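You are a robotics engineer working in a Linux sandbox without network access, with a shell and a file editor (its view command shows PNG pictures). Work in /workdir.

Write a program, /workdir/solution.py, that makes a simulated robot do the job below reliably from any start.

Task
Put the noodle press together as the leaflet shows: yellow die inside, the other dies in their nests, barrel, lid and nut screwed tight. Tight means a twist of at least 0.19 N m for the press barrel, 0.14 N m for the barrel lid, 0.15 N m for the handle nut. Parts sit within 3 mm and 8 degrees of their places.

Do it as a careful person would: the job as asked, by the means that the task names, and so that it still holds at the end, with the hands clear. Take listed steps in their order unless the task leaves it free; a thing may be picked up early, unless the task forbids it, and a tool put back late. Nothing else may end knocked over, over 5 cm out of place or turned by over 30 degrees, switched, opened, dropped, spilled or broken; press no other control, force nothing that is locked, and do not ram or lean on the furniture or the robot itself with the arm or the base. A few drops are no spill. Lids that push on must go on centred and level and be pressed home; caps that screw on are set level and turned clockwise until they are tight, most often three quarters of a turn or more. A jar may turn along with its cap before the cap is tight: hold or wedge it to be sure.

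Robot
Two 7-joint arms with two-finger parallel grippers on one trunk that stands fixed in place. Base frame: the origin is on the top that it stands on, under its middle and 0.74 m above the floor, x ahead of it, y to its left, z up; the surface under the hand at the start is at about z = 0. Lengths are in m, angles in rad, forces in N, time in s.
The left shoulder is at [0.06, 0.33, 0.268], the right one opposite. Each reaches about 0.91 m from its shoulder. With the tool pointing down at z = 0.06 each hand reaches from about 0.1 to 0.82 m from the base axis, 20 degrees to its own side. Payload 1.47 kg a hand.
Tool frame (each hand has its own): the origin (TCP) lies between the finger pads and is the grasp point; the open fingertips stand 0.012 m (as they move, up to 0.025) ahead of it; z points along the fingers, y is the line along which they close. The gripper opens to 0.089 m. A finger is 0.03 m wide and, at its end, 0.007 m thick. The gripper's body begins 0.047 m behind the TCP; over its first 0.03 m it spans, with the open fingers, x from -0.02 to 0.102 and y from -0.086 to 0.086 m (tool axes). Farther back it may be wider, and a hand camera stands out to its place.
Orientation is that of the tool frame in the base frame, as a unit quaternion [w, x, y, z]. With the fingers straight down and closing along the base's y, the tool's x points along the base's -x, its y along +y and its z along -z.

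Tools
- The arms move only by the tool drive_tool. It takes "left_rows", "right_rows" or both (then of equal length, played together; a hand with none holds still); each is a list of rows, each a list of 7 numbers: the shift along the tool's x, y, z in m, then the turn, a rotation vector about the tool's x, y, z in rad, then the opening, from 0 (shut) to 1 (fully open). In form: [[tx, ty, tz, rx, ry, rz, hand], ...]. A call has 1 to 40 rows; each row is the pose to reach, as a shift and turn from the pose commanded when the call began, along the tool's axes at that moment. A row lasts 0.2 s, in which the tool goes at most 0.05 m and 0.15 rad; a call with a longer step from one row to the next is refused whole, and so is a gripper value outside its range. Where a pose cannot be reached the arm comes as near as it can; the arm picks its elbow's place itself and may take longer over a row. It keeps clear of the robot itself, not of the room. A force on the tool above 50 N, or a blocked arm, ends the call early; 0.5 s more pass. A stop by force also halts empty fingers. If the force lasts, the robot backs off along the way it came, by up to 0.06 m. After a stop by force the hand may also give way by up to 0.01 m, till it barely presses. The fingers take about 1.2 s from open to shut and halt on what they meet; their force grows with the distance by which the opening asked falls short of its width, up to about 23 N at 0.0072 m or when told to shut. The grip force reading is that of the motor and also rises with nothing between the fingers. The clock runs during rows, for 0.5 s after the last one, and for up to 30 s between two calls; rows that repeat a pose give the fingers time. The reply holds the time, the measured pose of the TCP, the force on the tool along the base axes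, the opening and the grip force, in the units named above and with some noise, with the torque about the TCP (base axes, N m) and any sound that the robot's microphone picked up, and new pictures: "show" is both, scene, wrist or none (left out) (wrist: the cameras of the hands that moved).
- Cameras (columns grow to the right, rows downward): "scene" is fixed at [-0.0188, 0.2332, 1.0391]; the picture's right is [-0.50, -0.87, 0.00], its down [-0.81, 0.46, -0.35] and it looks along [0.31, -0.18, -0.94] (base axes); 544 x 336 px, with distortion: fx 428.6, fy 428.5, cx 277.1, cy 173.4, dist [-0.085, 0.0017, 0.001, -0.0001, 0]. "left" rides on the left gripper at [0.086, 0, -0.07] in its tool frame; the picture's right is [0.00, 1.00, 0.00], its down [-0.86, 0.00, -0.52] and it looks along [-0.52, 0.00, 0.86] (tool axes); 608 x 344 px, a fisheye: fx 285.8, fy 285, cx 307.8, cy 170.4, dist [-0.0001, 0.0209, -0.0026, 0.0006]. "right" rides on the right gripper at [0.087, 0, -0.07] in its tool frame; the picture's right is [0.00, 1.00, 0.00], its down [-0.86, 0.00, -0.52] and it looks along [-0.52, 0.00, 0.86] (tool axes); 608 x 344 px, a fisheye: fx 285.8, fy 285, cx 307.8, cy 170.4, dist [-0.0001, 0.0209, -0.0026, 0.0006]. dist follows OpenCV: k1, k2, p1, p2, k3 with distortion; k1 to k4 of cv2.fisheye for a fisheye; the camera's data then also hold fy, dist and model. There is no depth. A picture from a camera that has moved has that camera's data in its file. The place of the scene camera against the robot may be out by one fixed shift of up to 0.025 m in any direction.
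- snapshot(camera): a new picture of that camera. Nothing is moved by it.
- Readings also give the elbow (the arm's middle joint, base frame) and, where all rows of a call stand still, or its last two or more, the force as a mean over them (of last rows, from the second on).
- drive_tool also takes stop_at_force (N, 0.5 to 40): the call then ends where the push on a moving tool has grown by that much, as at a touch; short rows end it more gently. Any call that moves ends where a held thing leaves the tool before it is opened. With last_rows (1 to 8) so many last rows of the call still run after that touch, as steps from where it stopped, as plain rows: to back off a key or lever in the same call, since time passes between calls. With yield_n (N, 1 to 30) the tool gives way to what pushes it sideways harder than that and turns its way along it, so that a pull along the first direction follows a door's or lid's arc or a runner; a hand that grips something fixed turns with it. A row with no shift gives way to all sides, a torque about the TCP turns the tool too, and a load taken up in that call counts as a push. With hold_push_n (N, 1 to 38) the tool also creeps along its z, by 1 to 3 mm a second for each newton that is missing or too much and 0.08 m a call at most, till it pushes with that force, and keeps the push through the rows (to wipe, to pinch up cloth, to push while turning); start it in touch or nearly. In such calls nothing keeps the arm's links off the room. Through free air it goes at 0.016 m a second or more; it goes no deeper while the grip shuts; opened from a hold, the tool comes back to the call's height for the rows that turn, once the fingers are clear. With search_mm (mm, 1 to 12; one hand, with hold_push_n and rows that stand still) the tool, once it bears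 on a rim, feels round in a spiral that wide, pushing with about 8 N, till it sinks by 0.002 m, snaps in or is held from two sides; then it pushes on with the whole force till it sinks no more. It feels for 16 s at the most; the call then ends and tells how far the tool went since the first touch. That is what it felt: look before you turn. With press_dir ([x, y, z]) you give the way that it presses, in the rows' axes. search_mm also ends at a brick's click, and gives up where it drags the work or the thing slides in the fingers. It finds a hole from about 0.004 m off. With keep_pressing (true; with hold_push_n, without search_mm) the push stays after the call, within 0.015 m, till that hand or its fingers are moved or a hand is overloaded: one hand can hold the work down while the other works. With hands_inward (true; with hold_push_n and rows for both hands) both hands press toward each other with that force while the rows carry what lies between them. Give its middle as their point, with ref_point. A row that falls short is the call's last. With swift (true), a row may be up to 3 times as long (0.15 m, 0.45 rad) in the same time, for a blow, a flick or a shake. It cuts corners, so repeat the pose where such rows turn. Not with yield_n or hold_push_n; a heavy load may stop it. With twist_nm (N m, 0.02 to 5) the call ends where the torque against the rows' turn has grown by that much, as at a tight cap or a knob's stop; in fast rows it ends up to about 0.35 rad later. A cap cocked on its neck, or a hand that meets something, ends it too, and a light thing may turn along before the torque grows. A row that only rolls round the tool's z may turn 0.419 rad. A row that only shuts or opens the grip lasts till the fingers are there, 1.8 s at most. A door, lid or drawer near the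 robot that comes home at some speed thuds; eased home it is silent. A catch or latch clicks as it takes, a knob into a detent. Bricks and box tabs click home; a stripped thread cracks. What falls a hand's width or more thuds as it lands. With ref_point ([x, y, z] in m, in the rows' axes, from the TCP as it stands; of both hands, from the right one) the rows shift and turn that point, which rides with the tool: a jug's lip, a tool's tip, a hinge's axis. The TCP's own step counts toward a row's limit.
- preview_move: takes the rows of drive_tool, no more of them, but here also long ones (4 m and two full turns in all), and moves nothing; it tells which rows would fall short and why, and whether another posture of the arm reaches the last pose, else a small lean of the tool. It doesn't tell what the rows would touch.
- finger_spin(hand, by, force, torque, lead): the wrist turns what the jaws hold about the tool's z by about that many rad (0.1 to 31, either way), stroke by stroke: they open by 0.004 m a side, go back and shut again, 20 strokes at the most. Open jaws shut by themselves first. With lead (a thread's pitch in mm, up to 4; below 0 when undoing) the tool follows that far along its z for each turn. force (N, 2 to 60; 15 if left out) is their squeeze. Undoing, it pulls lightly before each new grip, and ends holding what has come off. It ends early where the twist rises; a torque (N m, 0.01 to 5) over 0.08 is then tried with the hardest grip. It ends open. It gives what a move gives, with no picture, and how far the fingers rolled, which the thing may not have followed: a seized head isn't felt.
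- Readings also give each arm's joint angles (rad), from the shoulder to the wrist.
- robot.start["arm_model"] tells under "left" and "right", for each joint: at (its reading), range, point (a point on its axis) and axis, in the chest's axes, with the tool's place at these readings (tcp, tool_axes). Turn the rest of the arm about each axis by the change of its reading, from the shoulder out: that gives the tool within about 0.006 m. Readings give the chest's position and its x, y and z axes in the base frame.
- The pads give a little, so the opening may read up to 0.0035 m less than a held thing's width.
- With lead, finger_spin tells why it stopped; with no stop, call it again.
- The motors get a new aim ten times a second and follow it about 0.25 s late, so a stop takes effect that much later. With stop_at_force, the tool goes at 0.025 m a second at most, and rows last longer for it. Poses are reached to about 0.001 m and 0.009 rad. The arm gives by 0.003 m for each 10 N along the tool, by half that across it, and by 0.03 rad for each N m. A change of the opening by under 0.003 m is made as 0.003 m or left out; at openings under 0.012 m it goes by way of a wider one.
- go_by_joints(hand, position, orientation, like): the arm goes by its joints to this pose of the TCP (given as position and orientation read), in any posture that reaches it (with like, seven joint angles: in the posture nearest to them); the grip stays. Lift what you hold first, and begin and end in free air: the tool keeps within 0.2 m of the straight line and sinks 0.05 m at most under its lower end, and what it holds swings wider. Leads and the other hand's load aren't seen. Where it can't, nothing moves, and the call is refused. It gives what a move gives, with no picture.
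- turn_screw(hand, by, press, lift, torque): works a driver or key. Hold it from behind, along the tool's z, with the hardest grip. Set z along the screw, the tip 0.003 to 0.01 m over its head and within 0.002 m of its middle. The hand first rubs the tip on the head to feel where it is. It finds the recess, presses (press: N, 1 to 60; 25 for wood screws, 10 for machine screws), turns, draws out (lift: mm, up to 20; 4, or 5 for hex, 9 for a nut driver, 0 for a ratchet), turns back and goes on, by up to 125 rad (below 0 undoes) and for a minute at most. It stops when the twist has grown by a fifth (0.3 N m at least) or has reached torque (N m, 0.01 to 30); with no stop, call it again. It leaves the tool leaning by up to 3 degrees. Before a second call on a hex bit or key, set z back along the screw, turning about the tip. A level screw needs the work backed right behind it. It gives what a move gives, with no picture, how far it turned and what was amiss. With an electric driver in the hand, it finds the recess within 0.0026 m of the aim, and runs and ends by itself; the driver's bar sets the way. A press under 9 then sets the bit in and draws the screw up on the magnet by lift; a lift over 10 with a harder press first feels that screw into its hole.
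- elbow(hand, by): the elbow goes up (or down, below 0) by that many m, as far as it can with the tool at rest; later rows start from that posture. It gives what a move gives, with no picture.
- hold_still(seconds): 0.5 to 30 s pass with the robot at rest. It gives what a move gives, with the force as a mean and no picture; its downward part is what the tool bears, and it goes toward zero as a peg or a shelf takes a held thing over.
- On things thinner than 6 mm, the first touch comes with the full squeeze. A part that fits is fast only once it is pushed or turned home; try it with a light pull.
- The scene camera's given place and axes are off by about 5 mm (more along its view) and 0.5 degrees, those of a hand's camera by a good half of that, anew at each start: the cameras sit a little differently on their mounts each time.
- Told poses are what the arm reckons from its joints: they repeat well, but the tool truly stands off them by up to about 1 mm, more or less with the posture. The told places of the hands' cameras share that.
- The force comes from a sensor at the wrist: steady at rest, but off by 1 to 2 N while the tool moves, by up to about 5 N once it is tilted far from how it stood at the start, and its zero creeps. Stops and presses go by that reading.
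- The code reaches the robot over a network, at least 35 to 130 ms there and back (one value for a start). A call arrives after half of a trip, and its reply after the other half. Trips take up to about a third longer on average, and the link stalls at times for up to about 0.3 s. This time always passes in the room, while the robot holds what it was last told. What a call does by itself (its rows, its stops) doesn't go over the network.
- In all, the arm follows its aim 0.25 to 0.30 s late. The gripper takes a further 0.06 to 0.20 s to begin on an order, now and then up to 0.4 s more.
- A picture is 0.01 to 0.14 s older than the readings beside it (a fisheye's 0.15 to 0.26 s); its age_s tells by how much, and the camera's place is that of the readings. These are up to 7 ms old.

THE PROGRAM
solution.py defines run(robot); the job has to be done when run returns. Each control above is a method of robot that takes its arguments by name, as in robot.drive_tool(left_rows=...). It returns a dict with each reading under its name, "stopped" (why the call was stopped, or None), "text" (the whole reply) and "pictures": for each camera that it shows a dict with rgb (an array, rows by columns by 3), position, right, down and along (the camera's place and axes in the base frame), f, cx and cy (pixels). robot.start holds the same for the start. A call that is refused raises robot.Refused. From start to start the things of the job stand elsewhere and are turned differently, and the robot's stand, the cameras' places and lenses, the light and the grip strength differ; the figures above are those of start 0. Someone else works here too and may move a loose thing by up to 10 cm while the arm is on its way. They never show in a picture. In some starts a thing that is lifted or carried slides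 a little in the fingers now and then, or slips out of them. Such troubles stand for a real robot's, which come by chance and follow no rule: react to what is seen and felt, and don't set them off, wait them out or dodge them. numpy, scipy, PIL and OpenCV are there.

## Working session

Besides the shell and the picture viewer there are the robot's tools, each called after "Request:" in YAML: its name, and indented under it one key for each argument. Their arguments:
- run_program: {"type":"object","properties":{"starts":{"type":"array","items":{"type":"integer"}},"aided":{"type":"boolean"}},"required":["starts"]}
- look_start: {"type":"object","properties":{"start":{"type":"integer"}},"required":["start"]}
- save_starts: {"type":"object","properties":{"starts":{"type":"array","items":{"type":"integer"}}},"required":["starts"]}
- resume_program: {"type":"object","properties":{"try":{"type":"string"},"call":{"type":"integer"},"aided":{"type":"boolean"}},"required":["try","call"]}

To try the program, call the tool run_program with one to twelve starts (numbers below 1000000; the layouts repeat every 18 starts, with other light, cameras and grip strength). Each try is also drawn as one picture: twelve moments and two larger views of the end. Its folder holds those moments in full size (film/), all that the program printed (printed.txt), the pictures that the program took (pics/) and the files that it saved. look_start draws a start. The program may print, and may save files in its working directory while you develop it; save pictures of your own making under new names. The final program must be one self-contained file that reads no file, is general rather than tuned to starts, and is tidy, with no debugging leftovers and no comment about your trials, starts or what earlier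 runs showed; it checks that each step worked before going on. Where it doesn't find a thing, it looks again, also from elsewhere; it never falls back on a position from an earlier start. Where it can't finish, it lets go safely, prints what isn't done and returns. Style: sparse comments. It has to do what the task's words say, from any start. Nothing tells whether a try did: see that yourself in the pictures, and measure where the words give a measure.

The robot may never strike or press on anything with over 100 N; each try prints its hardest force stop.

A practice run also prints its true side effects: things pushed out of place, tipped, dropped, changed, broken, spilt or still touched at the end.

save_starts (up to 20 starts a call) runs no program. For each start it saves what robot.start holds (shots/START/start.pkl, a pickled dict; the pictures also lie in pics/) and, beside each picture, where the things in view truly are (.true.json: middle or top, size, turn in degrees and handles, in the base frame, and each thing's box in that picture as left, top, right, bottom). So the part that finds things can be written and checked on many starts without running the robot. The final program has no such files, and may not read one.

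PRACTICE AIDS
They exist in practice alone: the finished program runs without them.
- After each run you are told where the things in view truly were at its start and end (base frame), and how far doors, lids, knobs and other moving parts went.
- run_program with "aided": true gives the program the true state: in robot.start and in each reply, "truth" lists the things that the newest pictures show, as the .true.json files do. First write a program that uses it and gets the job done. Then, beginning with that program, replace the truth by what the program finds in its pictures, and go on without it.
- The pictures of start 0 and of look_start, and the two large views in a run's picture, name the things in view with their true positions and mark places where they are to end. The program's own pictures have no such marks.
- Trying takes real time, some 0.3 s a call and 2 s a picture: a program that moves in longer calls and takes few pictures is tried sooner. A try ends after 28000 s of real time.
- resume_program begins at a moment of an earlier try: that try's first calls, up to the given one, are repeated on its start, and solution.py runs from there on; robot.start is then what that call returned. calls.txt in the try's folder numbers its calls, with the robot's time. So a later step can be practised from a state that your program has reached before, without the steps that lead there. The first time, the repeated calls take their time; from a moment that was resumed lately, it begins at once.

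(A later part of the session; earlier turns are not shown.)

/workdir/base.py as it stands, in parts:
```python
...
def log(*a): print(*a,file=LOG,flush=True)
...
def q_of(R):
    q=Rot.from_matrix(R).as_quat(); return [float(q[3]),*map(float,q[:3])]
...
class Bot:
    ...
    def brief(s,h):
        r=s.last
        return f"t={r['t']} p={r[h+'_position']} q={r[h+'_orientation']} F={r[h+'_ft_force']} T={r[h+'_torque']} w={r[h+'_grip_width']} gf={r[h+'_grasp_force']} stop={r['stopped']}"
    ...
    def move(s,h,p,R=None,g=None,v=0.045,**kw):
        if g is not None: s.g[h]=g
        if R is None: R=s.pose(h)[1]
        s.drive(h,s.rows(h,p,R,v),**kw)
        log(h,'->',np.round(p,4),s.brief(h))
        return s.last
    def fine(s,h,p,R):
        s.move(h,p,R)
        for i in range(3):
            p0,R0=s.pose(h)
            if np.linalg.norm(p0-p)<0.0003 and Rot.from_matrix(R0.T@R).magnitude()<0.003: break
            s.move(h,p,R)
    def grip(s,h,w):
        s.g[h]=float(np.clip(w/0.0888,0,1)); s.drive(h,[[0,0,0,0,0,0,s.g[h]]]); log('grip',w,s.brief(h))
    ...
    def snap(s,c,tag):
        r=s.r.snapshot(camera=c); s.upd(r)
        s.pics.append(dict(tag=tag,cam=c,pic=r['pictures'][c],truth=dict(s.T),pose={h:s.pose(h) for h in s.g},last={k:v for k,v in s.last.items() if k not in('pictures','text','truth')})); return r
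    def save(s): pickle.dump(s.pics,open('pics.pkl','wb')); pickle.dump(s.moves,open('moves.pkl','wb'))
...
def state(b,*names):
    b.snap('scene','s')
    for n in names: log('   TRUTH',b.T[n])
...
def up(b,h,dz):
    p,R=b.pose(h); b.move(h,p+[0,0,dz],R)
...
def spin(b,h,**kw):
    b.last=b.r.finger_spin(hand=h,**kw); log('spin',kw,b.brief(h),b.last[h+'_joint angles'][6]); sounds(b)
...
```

View /workdir/tmp/a.png

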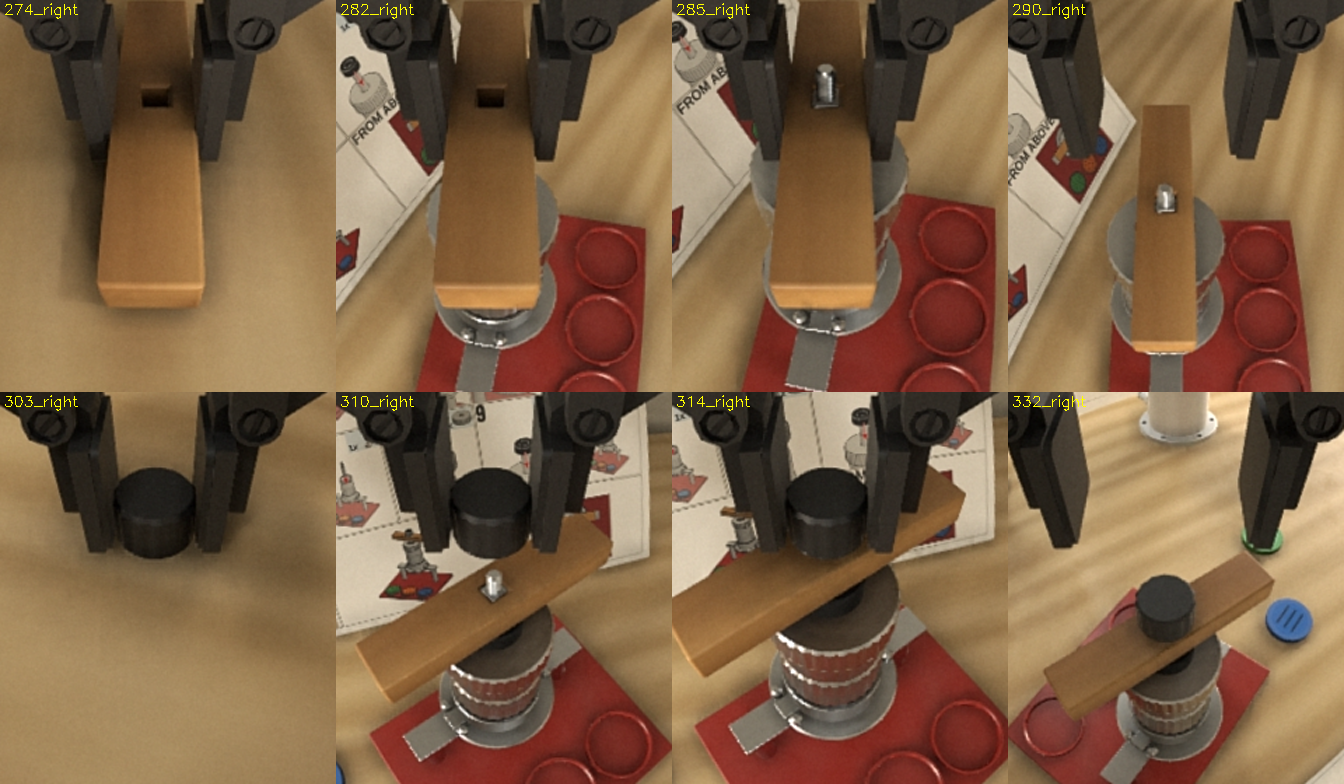

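```bash
cd /workdir && ls && cat base.py && cat exp.py && cat kin0.py vis0.py sheet.py lg.sh
```

```text
base.py
exp.py
kin0.py
lg.sh
pics
runs
sheet.py
shots
solution.py
start0
tmp
vis0.py
import numpy as np, pickle, sys
from scipy.spatial.transform import Rotation as Rot
LOG=open('log.txt','w')
def log(*a): print(*a,file=LOG,flush=True)
def R_of(q): return Rot.from_quat([q[1],q[2],q[3],q[0]]).as_matrix()
def q_of(R):
    q=Rot.from_matrix(R).as_quat(); return [float(q[3]),*map(float,q[:3])]
def down(yaw=0.0, pitch=0.0):
    return Rot.from_euler('z',yaw).as_matrix()@np.diag([-1.,1,-1])@Rot.from_euler('y',pitch).as_matrix()
def tip(w): return 0.012-0.04204+np.sqrt(0.055**2-(w/2-0.0089)**2)
class Bot:
    def __init__(s,robot):
        s.r=robot; s.last=robot.start; s.g={h:1.0 for h in('left','right')}; s.pics=[]; s.moves=[]
        s.T={}; s.upd(robot.start)
    def upd(s,r):
        for t in r.get('truth',[]) or []: s.T[t['name']]=t
    def c(s,n): return np.array(s.T[n]['centre'])
    def pose(s,h): return np.array(s.last[h+'_position']),R_of(s.last[h+'_orientation'])
    def brief(s,h):
        r=s.last
        return f"t={r['t']} p={r[h+'_position']} q={r[h+'_orientation']} F={r[h+'_ft_force']} T={r[h+'_torque']} w={r[h+'_grip_width']} gf={r[h+'_grasp_force']} stop={r['stopped']}"
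    def rows(s,h,p,R,v=0.045):
        p0,R0=s.pose(h)
        d=R0.T@(np.array(p)-p0); w=Rot.from_matrix(R0.T@R).as_rotvec()
        n=int(max(np.linalg.norm(d)/v,np.linalg.norm(w)/0.13))+1
        return [[float(x) for x in [*(d*k/n),*(w*k/n),s.g[h]]] for k in range(1,n+1)]
    def drive(s,h,rows,**kw):
        q0=s.last[h+'_joint angles']
        s.last=s.r.drive_tool(**{h+'_rows':[[float(x) for x in r] for r in rows]},**kw)
        s.moves.append((h,q0,rows,s.last[h+'_joint angles'],s.last['stopped'])); return s.last
    def move(s,h,p,R=None,g=None,v=0.045,**kw):
        if g is not None: s.g[h]=g
        if R is None: R=s.pose(h)[1]
        s.drive(h,s.rows(h,p,R,v),**kw)
        log(h,'->',np.round(p,4),s.brief(h))
        return s.last
    def fine(s,h,p,R):
        s.move(h,p,R)
        for i in range(3):
            p0,R0=s.pose(h)
            if np.linalg.norm(p0-p)<0.0003 and Rot.from_matrix(R0.T@R).magnitude()<0.003: break
            s.move(h,p,R)
    def grip(s,h,w):
        s.g[h]=float(np.clip(w/0.0888,0,1)); s.drive(h,[[0,0,0,0,0,0,s.g[h]]]); log('grip',w,s.brief(h))
    def travel(s,h,p,R,z=0.22):
        p0,R0=s.pose(h)
        if p0[2]<z-0.005: s.move(h,[p0[0],p0[1],z],R0)
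        s.move(h,[p[0],p[1],max(z,p[2])],R)
        s.fine(h,np.array(p),R)
    def snap(s,c,tag):
        r=s.r.snapshot(camera=c); s.upd(r)
        s.pics.append(dict(tag=tag,cam=c,pic=r['pictures'][c],truth=dict(s.T),pose={h:s.pose(h) for h in s.g},last={k:v for k,v in s.last.items() if k not in('pictures','text','truth')})); return r
    def save(s): pickle.dump(s.pics,open('pics.pkl','wb')); pickle.dump(s.moves,open('moves.pkl','wb'))
    def view(s,h,c,dist,yaw,elev,tag,z=0.22):
        R=down(yaw,np.radians(elev-58.9))
        al=R@np.array([-0.516,0,0.8565])
        p=np.array(c)-al*dist-R@np.array([0.086,0,-0.07])
        if np.linalg.norm(p[:2]-s.pose(h)[0][:2])>0.1 and z: s.travel(h,p,R,z)
        else: s.move(h,p,R)
        s.last=s.r.hold_still(seconds=0.5)
        return s.snap(h,tag)

def yaw_of(R): return float(np.arctan2(-R[1,0],-R[0,0])) if abs(R[2,0])<0.7 else float(np.arctan2(-R[0,1],R[1,1]))
def wrap(a): return (a+np.pi)%(2*np.pi)-np.pi
def turn(b,h,p,yaw,pitch=0.0):
    """move to p while turning the way that keeps joint 7 in range"""
    p0,R0=b.pose(h); y0=float(np.arctan2(-R0[0,1],R0[1,1])); q7=b.last[h+'_joint angles'][6]; sg=1 if h=='left' else -1
    az=lambda p:np.arctan2(p[1]-0.33*sg,p[0]-0.06); q7-=sg*wrap(az(p)-az(p0))
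    d=wrap(yaw-y0); d=min((d,d+2*np.pi,d-2*np.pi),key=lambda d:max(abs(q7+sg*d)-2.9,0)*10+abs(d)*0.1)
    n=int(abs(d)/2.0)+1
    for k in range(1,n+1): b.move(h,p0+(np.array(p)-p0)*k/n,down(y0+d*k/n,pitch))
def go(b,h,p,yaw,z=0.22,pitch=0.0):
    p0,R0=b.pose(h)
    if p0[2]<z-0.005: b.move(h,[p0[0],p0[1],z],R0)
    turn(b,h,[p[0],p[1],max(z,p[2])],yaw,pitch)
    b.fine(h,np.array(p),down(yaw,pitch))
def stand(b):
    t=b.T['press stand']; a=np.radians(t['yaw']); c=np.array(t['centre'][:2])
    return a,lambda x,y:c+x*np.array([np.cos(a),np.sin(a)])+y*np.array([-np.sin(a),np.cos(a)])
def state(b,*names):
    b.snap('scene','s')
    for n in names: log('   TRUTH',b.T[n])
def pick(b,h,xy,w,ztip,yaw,wopen=None,squeeze=0.008,z=0.22):
    b.g[h]=min((wopen or w+0.02)/0.0888,1)
    go(b,h,[*xy,ztip+tip(w)+0.03],yaw,z)
    b.fine(h,np.array([*xy,ztip+tip(w)]),down(yaw))
    b.grip(h,max(w-squeeze,0))
def lower(b,h,dz,F=4,step=0.002):
    n=min(int(dz/step+0.5),40)
    b.drive(h,[[0,0,dz*k/n,0,0,0,b.g[h]] for k in range(1,n+1)],stop_at_force=F); log('lower',b.brief(h))
def up(b,h,dz):
    p,R=b.pose(h); b.move(h,p+[0,0,dz],R)
def sounds(b):
    for l in b.last['text'].split('\n'):
        if not l.startswith(('left_','right_','chest','t:','truth')): log('   TXT',l[:400])

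def spin(b,h,**kw):
    b.last=b.r.finger_spin(hand=h,**kw); log('spin',kw,b.brief(h),b.last[h+'_joint angles'][6]); sounds(b)
def home(b,h,yaw=0.0,p=None):
    sg=1 if h=='left' else -1
    p0,R0=b.pose(h)
    if p0[2]<0.25: b.move(h,[p0[0],p0[1],0.25],R0)
    b.last=b.r.go_by_joints(hand=h,position=p or [0.36,0.36*sg,0.33],orientation=q_of(down(yaw)),like=[0.6,-0.6,-0.5,2.2,-0.3,1.4,-2.6+sg*yaw]); log('home',b.brief(h),b.last[h+'_joint angles']); sounds(b)
def run(robot):
    b=Bot(robot) if 'left_position' in robot.start else None
    if b is None:
        r=robot.hold_still(seconds=0.5); r['truth']=robot.start['truth']; robot.start=r; b=Bot(robot)
    L='left'; Rr='right'; b.g[Rr]=0.6; state(b)
    C=np.array([0.445,0.043]); a=np.radians(-71)
    n='barrel lid'
    pick(b,Rr,C,0.059,0.16,-0.3,z=0.26)
    spin(b,Rr,by=6.0,force=20,torque=0.2,lead=3); state(b,n,'press stand','press barrel','die holder')
    b.grip(Rr,0.08); up(b,Rr,0.08); home(b,Rr)
    n='press handle'; log('=====',n)
    pick(b,Rr,[0.437,-0.397],0.024,0.003,np.radians(-97),z=0.28); b.snap(Rr,'held')
    y=np.radians(120-180)
    go(b,Rr,[*C,0.25],y,0.28); b.snap(Rr,'hover')
    lower(b,Rr,0.05,F=4); state(b,n,'press plunger'); b.snap(Rr,'on')
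    b.move(Rr,b.pose(Rr)[0],down(a)); state(b,n,'press plunger')
    b.grip(Rr,0.04); up(b,Rr,0.06); b.snap(Rr,'after'); state(b,n,'press plunger')
    n='handle nut'; log('=====',n)
    pick(b,Rr,[0.244,-0.234],0.026,0.004,0.3,z=0.28); b.snap(Rr,'held')
    go(b,Rr,[*C,0.27],-0.3,0.28); b.snap(Rr,'hover')
    lower(b,Rr,0.05,F=4); state(b,n,'press plunger'); b.snap(Rr,'on')
    log('CALLMARK',b.last['t'])
    for i in range(5):
        spin(b,Rr,by=12.0,force=20,torque=0.2,lead=1.25); state(b,n,'press handle','press plunger')
        if b.last['stopped']: break
    b.grip(Rr,0.05); up(b,Rr,0.06); b.snap(Rr,'after')
    b.save()
import numpy as np
from scipy.spatial.transform import Rotation as Rot
class Chain:
    def __init__(s,m,chest):
        s.q0=np.array(m['at']); s.lo,s.hi=np.array(m['range']).T
        s.pt=np.array(m['point'])+chest; s.ax=np.array(m['axis']); s.ax/=np.linalg.norm(s.ax,axis=1)[:,None]
        s.tcp=np.array(m['tcp'])+chest; s.R=Rot.from_matrix(np.array(m['tool_axes']).T).as_matrix()
    def fk(s,q):
        q=np.atleast_2d(q); n=len(q); R=np.tile(np.eye(3),(n,1,1)); t=np.zeros((n,3)); P=[];A=[]
        for i in range(7):
            P.append(R@s.pt[i]+t); A.append(R@s.ax[i])
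            Ri=Rot.from_rotvec(np.outer(q[:,i]-s.q0[i],s.ax[i])).as_matrix()
            R=R@Ri; t=P[-1]-R@s.pt[i]
        return R@s.tcp+t,R@s.R,np.stack(P,1),np.stack(A,1)
    def jac(s,q):
        p,R,P,A=s.fk(q)
        return p,R,np.concatenate([np.cross(A,p[:,None]-P),A],2).transpose(0,2,1)
import numpy as np, cv2
from scipy.spatial.transform import Rotation as Rot
class Cam:
    def __init__(s,p):
        s.rgb=p['rgb']; s.pos=np.array(p['position'],float)
        s.R=np.array([p['right'],p['down'],p['along']],float).T
        s.f=np.array([p['f'],p['fy']]); s.c=np.array([p['cx'],p['cy']]); s.k=np.array(p['dist']); s.fish=p['model']=='fisheye'
    def proj(s,P,pos=None,R=None):
        X=(np.asarray(P)-(s.pos if pos is None else pos))@(s.R if R is None else R)
        r=np.hypot(X[...,0],X[...,1])+1e-12; t=np.arctan2(r,X[...,2]); t2=t*t; k=s.k
        d=t*(1+t2*(k[0]+t2*(k[1]+t2*(k[2]+t2*k[3]))))
        return X[...,:2]*(d/r)[...,None]*s.f+s.c
    def ray(s,uv):
        m=(np.asarray(uv,float)-s.c)/s.f; d=np.linalg.norm(m,axis=-1)+1e-12; t=d.copy(); k=s.k
        for i in range(8):
            t2=t*t; t=d/(1+t2*(k[0]+t2*(k[1]+t2*(k[2]+t2*k[3]))))
        return np.concatenate([m*(np.sin(t)/d)[...,None],np.cos(t)[...,None]],-1)@s.R.T
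    def ortho(s,c,yaw,z,half,res):
        g=np.arange(-half,half,res); X,Y=np.meshgrid(g,-g)
        ca,sa=np.cos(yaw),np.sin(yaw)
        P=np.stack([c[0]+ca*X-sa*Y,c[1]+sa*X+ca*Y,np.full_like(X,z)],-1)
        uv=s.proj(P).astype(np.float32)
        return cv2.remap(s.rgb,uv[...,0],uv[...,1],cv2.INTER_CUBIC)
import sys,cv2,numpy as np
# usage: sheet.py out cols scale [crop x0,y0,x1,y1|-] files...
out,cols,sc,crop=sys.argv[1],int(sys.argv[2]),float(sys.argv[3]),sys.argv[4]
ims=[]
for f in sys.argv[5:]:
    im=cv2.imread(f)
    if crop!='-':
        x0,y0,x1,y1=map(int,crop.split(',')); im=im[y0:y1,x0:x1]
    if 'left' in f or 'right' in f: im=im[::-1,::-1]
    im=cv2.resize(im,None,fx=sc,fy=sc,interpolation=cv2.INTER_CUBIC if sc>1 else cv2.INTER_AREA)
    cv2.putText(im,f.split('/')[-1][:-4],(3,14),0,0.5,(0,255,255),1)
    ims.append(im)
H=max(i.shape[0] for i in ims);W=max(i.shape[1] for i in ims)
ims=[cv2.copyMakeBorder(i,0,H-i.shape[0],0,W-i.shape[1],0) for i in ims]
while len(ims)%cols: ims.append(np.zeros_like(ims[0]))
cv2.imwrite(out,np.vstack([np.hstack(ims[j:j+cols]) for j in range(0,len(ims),cols)]))
R=$(ls -d runs/* | tail -1); echo $R
grep -v '^left ->\|^right ->' $R/log.txt | sed -e "s/'size': \[[^]]*\], //; s/{'name': //; s/'centre': //; s/'foot_top_z'/z/; s/ q=\[[^]]*\]//; s/stopped in row/row/; s/the force on the tool changed by.*/FORCE/; /joints allow a turn/d" | cut -c1-${1:-260}
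ls $R/pics/*.png | grep -v scene | xargs -n1 basename | sed 's/.png//' | tr '\n' ' '
```

View /workdir/start0/pics/000_scene.png

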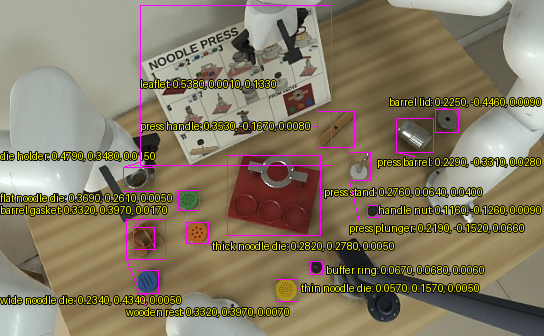

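```bash
cd /workdir && ls runs/011_start13/pics | tr '\n' ' '; sed -n 265,290p runs/011_start13/calls.txt | cut -c1-200; ./lg.sh | tail -40
```

```text
246_scene.json 246_scene.png 247_scene.json 247_scene.png 260_scene.json 260_scene.png 274_right.json 274_right.png 282_right.json 282_right.png 284_scene.json 284_scene.png 285_right.json 285_right.png 287_scene.json 287_scene.png 290_right.json 290_right.png 291_scene.json 291_scene.png 303_right.json 303_right.png 310_right.json 310_right.png 313_scene.json 313_scene.png 314_right.json 314_right.png 317_scene.json 317_scene.png 320_scene.json 320_scene.png 323_scene.json 323_scene.png 326_scene.json 326_scene.png 329_scene.json 329_scene.png 332_right.json 332_right.png 265 486.9 s drive_tool
266 487.0 s snapshot
267 488.8 s drive_tool
268 491.9 s drive_tool
269 492.8 s drive_tool
270 494.4 s drive_tool
271 495.3 s drive_tool
272 496.2 s drive_tool
273 496.3 s snapshot
274 500.7 s drive_tool
275 500.8 s snapshot
276 500.9 s snapshot
277 543.9 s finger_spin
278 544.0 s snapshot
279 587.5 s finger_spin
280 587.6 s snapshot
281 638.6 s finger_spin
282 638.7 s snapshot
283 689.4 s finger_spin
284 689.5 s snapshot
285 740.7 s finger_spin
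286 740.8 s snapshot
287 742.1 s drive_tool
288 743.1 s drive_tool
289 743.2 s snapshotbash: ./lg.sh: Permission denied
```

```bash
cd /workdir && bash lg.sh | tail -42 | cut -c1-230; cd runs/011_start13/pics && python ../../../sheet.py /workdir/tmp/a.png 2 1.0 - 310_right.png 314_right.png 332_right.png 329_scene.png
```

```text
   TRUTH 'press plunger', [0.445, 0.042, 0.147], 'yaw': 115.0, 'tilt': 0, z: [0.081, 0.214]}
grip 0.04 t=471.2 p=[0.4447, 0.0425, 0.2147] F=[-0.2, 0.4, -0.3] T=[-0.07, -0.04, 0.01] w=0.0404 gf=0.0 stop=None
   TRUTH 'press handle', [0.444, 0.042, 0.195], 'yaw': -71.0, 'tilt': 0, z: [0.187, 0.203]}
   TRUTH 'press plunger', [0.444, 0.042, 0.147], 'yaw': 115.0, 'tilt': 0, z: [0.081, 0.214]}
===== handle nut
grip 0.018 t=486.9 p=[0.244, -0.2344, 0.0294] F=[-0.2, 0.1, -0.5] T=[-0.04, -0.03, 0.0] w=0.0256 gf=27.1 stop=None
lower t=500.7 p=[0.445, 0.0427, 0.2382] F=[0.2, 0.2, 0.4] T=[-0.1, -0.03, 0.02] w=0.0256 gf=27.1 stop=row 19 (right hand): FORCE
   TRUTH 'handle nut', [0.444, 0.043, 0.217], 'yaw': -116.0, 'tilt': 0, z: [0.209, 0.226]}
   TRUTH 'press plunger', [0.444, 0.043, 0.147], 'yaw': 115.0, 'tilt': 0, z: [0.081, 0.214]}
CALLMARK 500.7
spin {'by': 12.0, 'force': 20, 'torque': 0.2, 'lead': 1.25} t=543.9 p=[0.4442, 0.0429, 0.2374] F=[-0.3, 0.3, -0.8] T=[-0.06, -0.04, 0.01] w=0.0388 gf=0.0 stop=None 0.414
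   TXT fingers rolled: 12.008
   TXT strokes: 5
   TRUTH 'handle nut', [0.444, 0.043, 0.217], 'yaw': -84.0, 'tilt': 0, z: [0.209, 0.226]}
   TRUTH 'press handle', [0.444, 0.043, 0.195], 'yaw': 60.0, 'tilt': 0, z: [0.187, 0.203]}
   TRUTH 'press plunger', [0.444, 0.043, 0.147], 'yaw': -125.0, 'tilt': 0, z: [0.081, 0.214]}
spin {'by': 12.0, 'force': 20, 'torque': 0.2, 'lead': 1.25} t=587.5 p=[0.4461, 0.0434, 0.2365] F=[-0.5, 0.3, -0.5] T=[-0.06, -0.07, 0.0] w=0.0388 gf=0.1 stop=None 3.0
   TXT fingers rolled: 12.008
   TXT strokes: 5
   TRUTH 'handle nut', [0.444, 0.043, 0.217], 'yaw': -52.0, 'tilt': 0, z: [0.209, 0.226]}
   TRUTH 'press handle', [0.444, 0.043, 0.195], 'yaw': 148.0, 'tilt': 0, z: [0.187, 0.203]}
   TRUTH 'press plunger', [0.444, 0.043, 0.147], 'yaw': -37.0, 'tilt': 0, z: [0.081, 0.214]}
spin {'by': 12.0, 'force': 20, 'torque': 0.2, 'lead': 1.25} t=638.6 p=[0.4451, 0.0431, 0.2364] F=[-0.7, 0.4, -0.3] T=[-0.06, -0.1, 0.01] w=0.0388 gf=0.0 stop=None 2.517
   TXT fingers rolled: 12.008
   TXT strokes: 5
   TRUTH 'handle nut', [0.445, 0.044, 0.217], 'yaw': -20.0, 'tilt': 0, z: [0.208, 0.225]}
   TRUTH 'press handle', [0.445, 0.044, 0.195], 'yaw': -118.0, 'tilt': 0, z: [0.187, 0.203]}
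   TRUTH 'press plunger', [0.445, 0.044, 0.147], 'yaw': 56.0, 'tilt': 0, z: [0.081, 0.214]}
spin {'by': 12.0, 'force': 20, 'torque': 0.2, 'lead': 1.25} t=689.4 p=[0.4443, 0.0418, 0.2367] F=[-0.5, 0.6, -0.3] T=[-0.1, -0.07, 0.0] w=0.0384 gf=0.0 stop=None 1.977
   TXT fingers rolled: 12.008
   TXT strokes: 5
   TRUTH 'handle nut', [0.444, 0.043, 0.217], 'yaw': 12.0, 'tilt': 0, z: [0.208, 0.225]}
   TRUTH 'press handle', [0.444, 0.043, 0.195], 'yaw': 18.0, 'tilt': 0, z: [0.187, 0.203]}
   TRUTH 'press plunger', [0.444, 0.043, 0.147], 'yaw': -168.0, 'tilt': 0, z: [0.081, 0.214]}
spin {'by': 12.0, 'force': 20, 'torque': 0.2, 'lead': 1.25} t=740.7 p=[0.4452, 0.042, 0.2362] F=[-1.0, 0.4, -0.4] T=[-0.07, -0.14, -0.01] w=0.0384 gf=0.1 stop=None 1.415
   TXT fingers rolled: 12.008
   TXT strokes: 5
   TRUTH 'handle nut', [0.444, 0.042, 0.216], 'yaw': 43.0, 'tilt': 0, z: [0.208, 0.225]}
   TRUTH 'press handle', [0.444, 0.042, 0.195], 'yaw': 90.0, 'tilt': 0, z: [0.187, 0.203]}
   TRUTH 'press plunger', [0.444, 0.042, 0.147], 'yaw': -96.0, 'tilt': 0, z: [0.081, 0.214]}
grip 0.05 t=742.1 p=[0.4452, 0.042, 0.2362] F=[-0.6, 0.5, -0.6] T=[-0.09, -0.1, -0.01] w=0.0504 gf=0.0 stop=None
274_right 282_right 285_right 290_right 303_right 310_right 314_right 332_right 
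```

View /workdir/tmp/a.png

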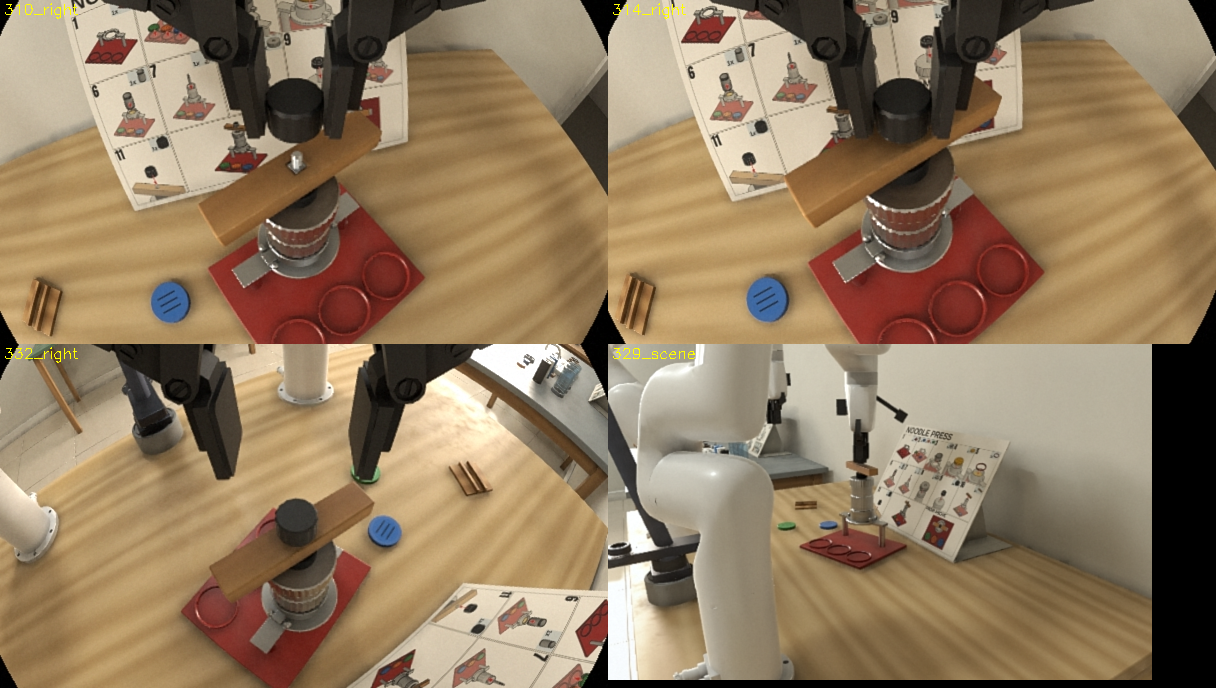

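```bash
cd /workdir && python - <<'E'
s=open('exp.py').read()
head=s[:s.index('def run(robot)')]
open('explib.py','w').write(head)
E
cat > exp.py <<'E'
def run(robot):
    r=robot.hold_still(seconds=0.5); r['truth']=robot.start['truth']; robot.start=r; b=Bot(robot)
    L='left'; Rr='right'; b.g[Rr]=0.018/0.0888; b.g[L]=0.05/0.0888; state(b,'press handle','handle nut')
    log(b.brief(L),b.last['left_joint angles']); log(b.brief(Rr))
    C=np.array([0.4445,0.0428]); a=np.radians(-71)
    z=np.array([np.cos(a),np.sin(a),0]); x=np.array([0,0,-1.]); R=np.stack([x,np.cross(z,x),z],1)
    p=np.array([*C,0.195])-z*0.058
    b.last=b.r.go_by_joints(hand=L,position=[float(v) for v in p-z*0.06+[0,0,0.03]],orientation=q_of(R)); log(b.brief(L),b.last['left_joint angles'])
    b.move(L,p-z*0.04,R); b.snap(L,'pre'); b.fine(L,p,R); b.grip(L,0.016); b.snap(L,'hold'); state(b,'press handle')
    for i in range(5):
        spin(b,Rr,by=12.0,force=20,torque=0.2,lead=1.25); state(b,'handle nut','press handle','press plunger'); log('   L',b.brief(L))
        if b.last['stopped']: break
    b.grip(Rr,0.05); up(b,Rr,0.06); b.snap(Rr,'after')
    b.grip(L,0.05); b.move(L,p-z*0.06,R); state(b,'handle nut','press handle','press plunger')
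    b.save()
E
cat base.py explib.py exp.py > solution.py
```

```text
(no output)
```

Request:
resume_program:
  try: "011_start13"
  call: 276
  aided: true

```text
start 13: the program ran to its end; ended at 683 s after 26 calls; force stops 0; side effects: none; picture: runs/012_start13/film.png
truly, at the start (base frame, m): press stand middle [0.41, 0.03, 0.04], turned -71.0 degrees; thin noodle die middle [0.243, 0.147, 0.005], turned 163.0 degrees; flat noodle die middle [0.322, 0.266, 0.005], turned 147.0 degrees; thick noodle die middle [0.236, 0.349, 0.005], turned 43.0 degrees; wide noodle die middle [0.426, 0.21, 0.005], turned 107.0 degrees; die holder middle [0.257, 0.552, 0.015], turned 130.0 degrees; barrel gasket middle [0.448, 0.438, 0.017], turned -113.0 degrees; press plunger middle [0.559, -0.301, 0.066], turned 123.0 degrees; buffer ring middle [0.245, -0.046, 0.006], turned 55.0 degrees; press handle middle [0.437, -0.397, 0.008], turned -97.0 degrees; press barrel middle [0.464, -0.149, 0.028], turned 14.0 degrees; barrel lid middle [0.221, -0.142, 0.009], turned -41.0 degrees; handle nut middle [0.244, -0.234, 0.009], turned -81.0 degrees; leaflet middle [0.658, 0.039, 0.133], turned -91.0 degrees; wooden rest middle [0.448, 0.438, 0.007], turned -113.0 degrees
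truly, at the end (base frame, m): press stand middle [0.41, 0.03, 0.04], turned -71.0 degrees; flat noodle die middle [0.322, 0.266, 0.005], turned 147.0 degrees; thick noodle die middle [0.236, 0.349, 0.005], turned 43.0 degrees; wide noodle die middle [0.426, 0.21, 0.005], turned 107.0 degrees; die holder middle [0.445, 0.043, 0.079], turned 111.0 degrees; buffer ring middle [0.445, 0.043, 0.177], turned 18.0 degrees; press handle middle [0.444, 0.043, 0.195], turned -71.0 degrees; press barrel middle [0.445, 0.043, 0.126], turned 11.0 degrees; barrel lid middle [0.445, 0.043, 0.162], turned 157.0 degrees; handle nut middle [0.444, 0.043, 0.211], turned 160.0 degrees; leaflet middle [0.658, 0.039, 0.133], turned -91.0 degrees; wooden rest middle [0.448, 0.438, 0.007], turned -113.0 degrees
```

```bash
cd /workdir && bash lg.sh 300
```

```text
runs/012_start13
   TRUTH 'press handle', [0.444, 0.043, 0.195], 'yaw': -71.0, 'tilt': 0, z: [0.187, 0.203]}
   TRUTH 'handle nut', [0.444, 0.043, 0.217], 'yaw': -116.0, 'tilt': 0, z: [0.209, 0.226]}
t=502.1 p=[0.3502, 0.4003, 0.3008] F=[0.2, 0.4, 0.2] T=[-0.05, 0.01, 0.01] w=0.0144 gf=0.1 stop=None [0.26, -0.674, -0.368, 2.374, -0.223, 1.417, -2.841]
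t=502.1 p=[0.4451, 0.0425, 0.2382] F=[-0.2, 0.1, 0.1] T=[-0.07, -0.04, 0.02] w=0.0256 gf=27.3 stop=None
t=506.7 p=[0.4064, 0.1544, 0.2247] F=[0.4, -0.3, 1.0] T=[0.13, -0.04, -0.07] w=0.0144 gf=0.0 stop=None [-0.009, -0.122, -0.187, 2.8, 1.682, 1.489, 0.457]
grip 0.016 t=514.2 p=[0.4254, 0.0977, 0.1952] F=[0.9, 0.1, 1.8] T=[0.19, -0.03, -0.15] w=0.024 gf=27.8 stop=None
   TRUTH 'press handle', [0.444, 0.043, 0.195], 'yaw': -71.0, 'tilt': 0, z: [0.187, 0.203]}
spin {'by': 12.0, 'force': 20, 'torque': 0.2, 'lead': 1.25} t=557.7 p=[0.4439, 0.0424, 0.2371] F=[-0.4, 0.6, -0.5] T=[-0.1, -0.06, 0.01] w=0.0388 gf=0.0 stop=None 0.414
   TXT fingers rolled: 12.008
   TXT strokes: 5
   TRUTH 'handle nut', [0.444, 0.043, 0.216], 'yaw': -81.0, 'tilt': 0, z: [0.207, 0.224]}
   TRUTH 'press handle', [0.444, 0.043, 0.195], 'yaw': -71.0, 'tilt': 0, z: [0.187, 0.203]}
   TRUTH 'press plunger', [0.444, 0.043, 0.147], 'yaw': 115.0, 'tilt': 0, z: [0.081, 0.214]}
   L t=557.7 p=[0.4254, 0.0974, 0.1952] F=[0.7, 0.2, 1.7] T=[0.21, -0.01, -0.14] w=0.024 gf=27.4 stop=None
spin {'by': 12.0, 'force': 20, 'torque': 0.2, 'lead': 1.25} t=601.2 p=[0.4445, 0.0427, 0.235] F=[-0.5, 0.4, -0.8] T=[-0.06, -0.07, 0.0] w=0.0388 gf=0.1 stop=None 2.99
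   TXT fingers rolled: 12.008
   TXT strokes: 5
   TRUTH 'handle nut', [0.444, 0.043, 0.214], 'yaw': -47.0, 'tilt': 0, z: [0.205, 0.222]}
   TRUTH 'press handle', [0.444, 0.043, 0.195], 'yaw': -71.0, 'tilt': 0, z: [0.187, 0.203]}
   TRUTH 'press plunger', [0.444, 0.043, 0.147], 'yaw': 115.0, 'tilt': 0, z: [0.081, 0.214]}
   L t=601.2 p=[0.4255, 0.0974, 0.1952] F=[0.5, 0.1, 1.8] T=[0.23, -0.01, -0.11] w=0.024 gf=27.1 stop=None
spin {'by': 12.0, 'force': 20, 'torque': 0.2, 'lead': 1.25} t=651.7 p=[0.4444, 0.0418, 0.2337] F=[-0.7, 0.3, -0.3] T=[-0.05, -0.1, 0.0] w=0.0392 gf=0.0 stop=None 2.499
   TXT fingers rolled: 12.008
   TXT strokes: 5
   TRUTH 'handle nut', [0.444, 0.043, 0.212], 'yaw': -12.0, 'tilt': 0, z: [0.203, 0.22]}
   TRUTH 'press handle', [0.444, 0.043, 0.195], 'yaw': -71.0, 'tilt': 0, z: [0.187, 0.203]}
   TRUTH 'press plunger', [0.444, 0.043, 0.147], 'yaw': 115.0, 'tilt': 0, z: [0.081, 0.214]}
   L t=651.7 p=[0.4255, 0.0974, 0.1952] F=[0.9, 0.2, 1.8] T=[0.24, -0.01, -0.15] w=0.024 gf=27.0 stop=None
spin {'by': 12.0, 'force': 20, 'torque': 0.2, 'lead': 1.25} t=678.1 p=[0.4453, 0.0417, 0.2332] F=[-0.9, 0.5, -0.7] T=[-0.08, -0.13, 0.0] w=0.0392 gf=0.0 stop=the twist at the wrist rose to the torque asked for 1.745
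   TXT fingers rolled: 2.409
   TXT strokes: 3
   TXT stopped: the twist at the wrist rose to the torque asked for
   TRUTH 'handle nut', [0.444, 0.043, 0.211], 'yaw': 160.0, 'tilt': 0, z: [0.203, 0.22]}
   TRUTH 'press handle', [0.444, 0.043, 0.195], 'yaw': -71.0, 'tilt': 0, z: [0.187, 0.203]}
   TRUTH 'press plunger', [0.444, 0.043, 0.147], 'yaw': 115.0, 'tilt': 0, z: [0.081, 0.214]}
   L t=678.1 p=[0.4254, 0.0974, 0.1951] F=[0.2, 0.0, 1.6] T=[0.24, 0.01, -0.1] w=0.024 gf=27.7 stop=the twist at the wrist rose to the torque asked for
grip 0.05 t=679.3 p=[0.4453, 0.0417, 0.2331] F=[-0.7, 0.5, -0.4] T=[-0.09, -0.11, 0.0] w=0.05 gf=0.1 stop=None
grip 0.05 t=681.8 p=[0.4254, 0.0974, 0.195] F=[0.2, 0.1, 1.5] T=[0.18, -0.02, -0.08] w=0.05 gf=0.1 stop=None
   TRUTH 'handle nut', [0.444, 0.043, 0.211], 'yaw': 160.0, 'tilt': 0, z: [0.203, 0.22]}
   TRUTH 'press handle', [0.444, 0.043, 0.195], 'yaw': -71.0, 'tilt': 0, z: [0.187, 0.203]}
   TRUTH 'press plunger', [0.444, 0.043, 0.147], 'yaw': 115.0, 'tilt': 0, z: [0.081, 0.214]}
316_right 321_left 327_left 342_right 
```

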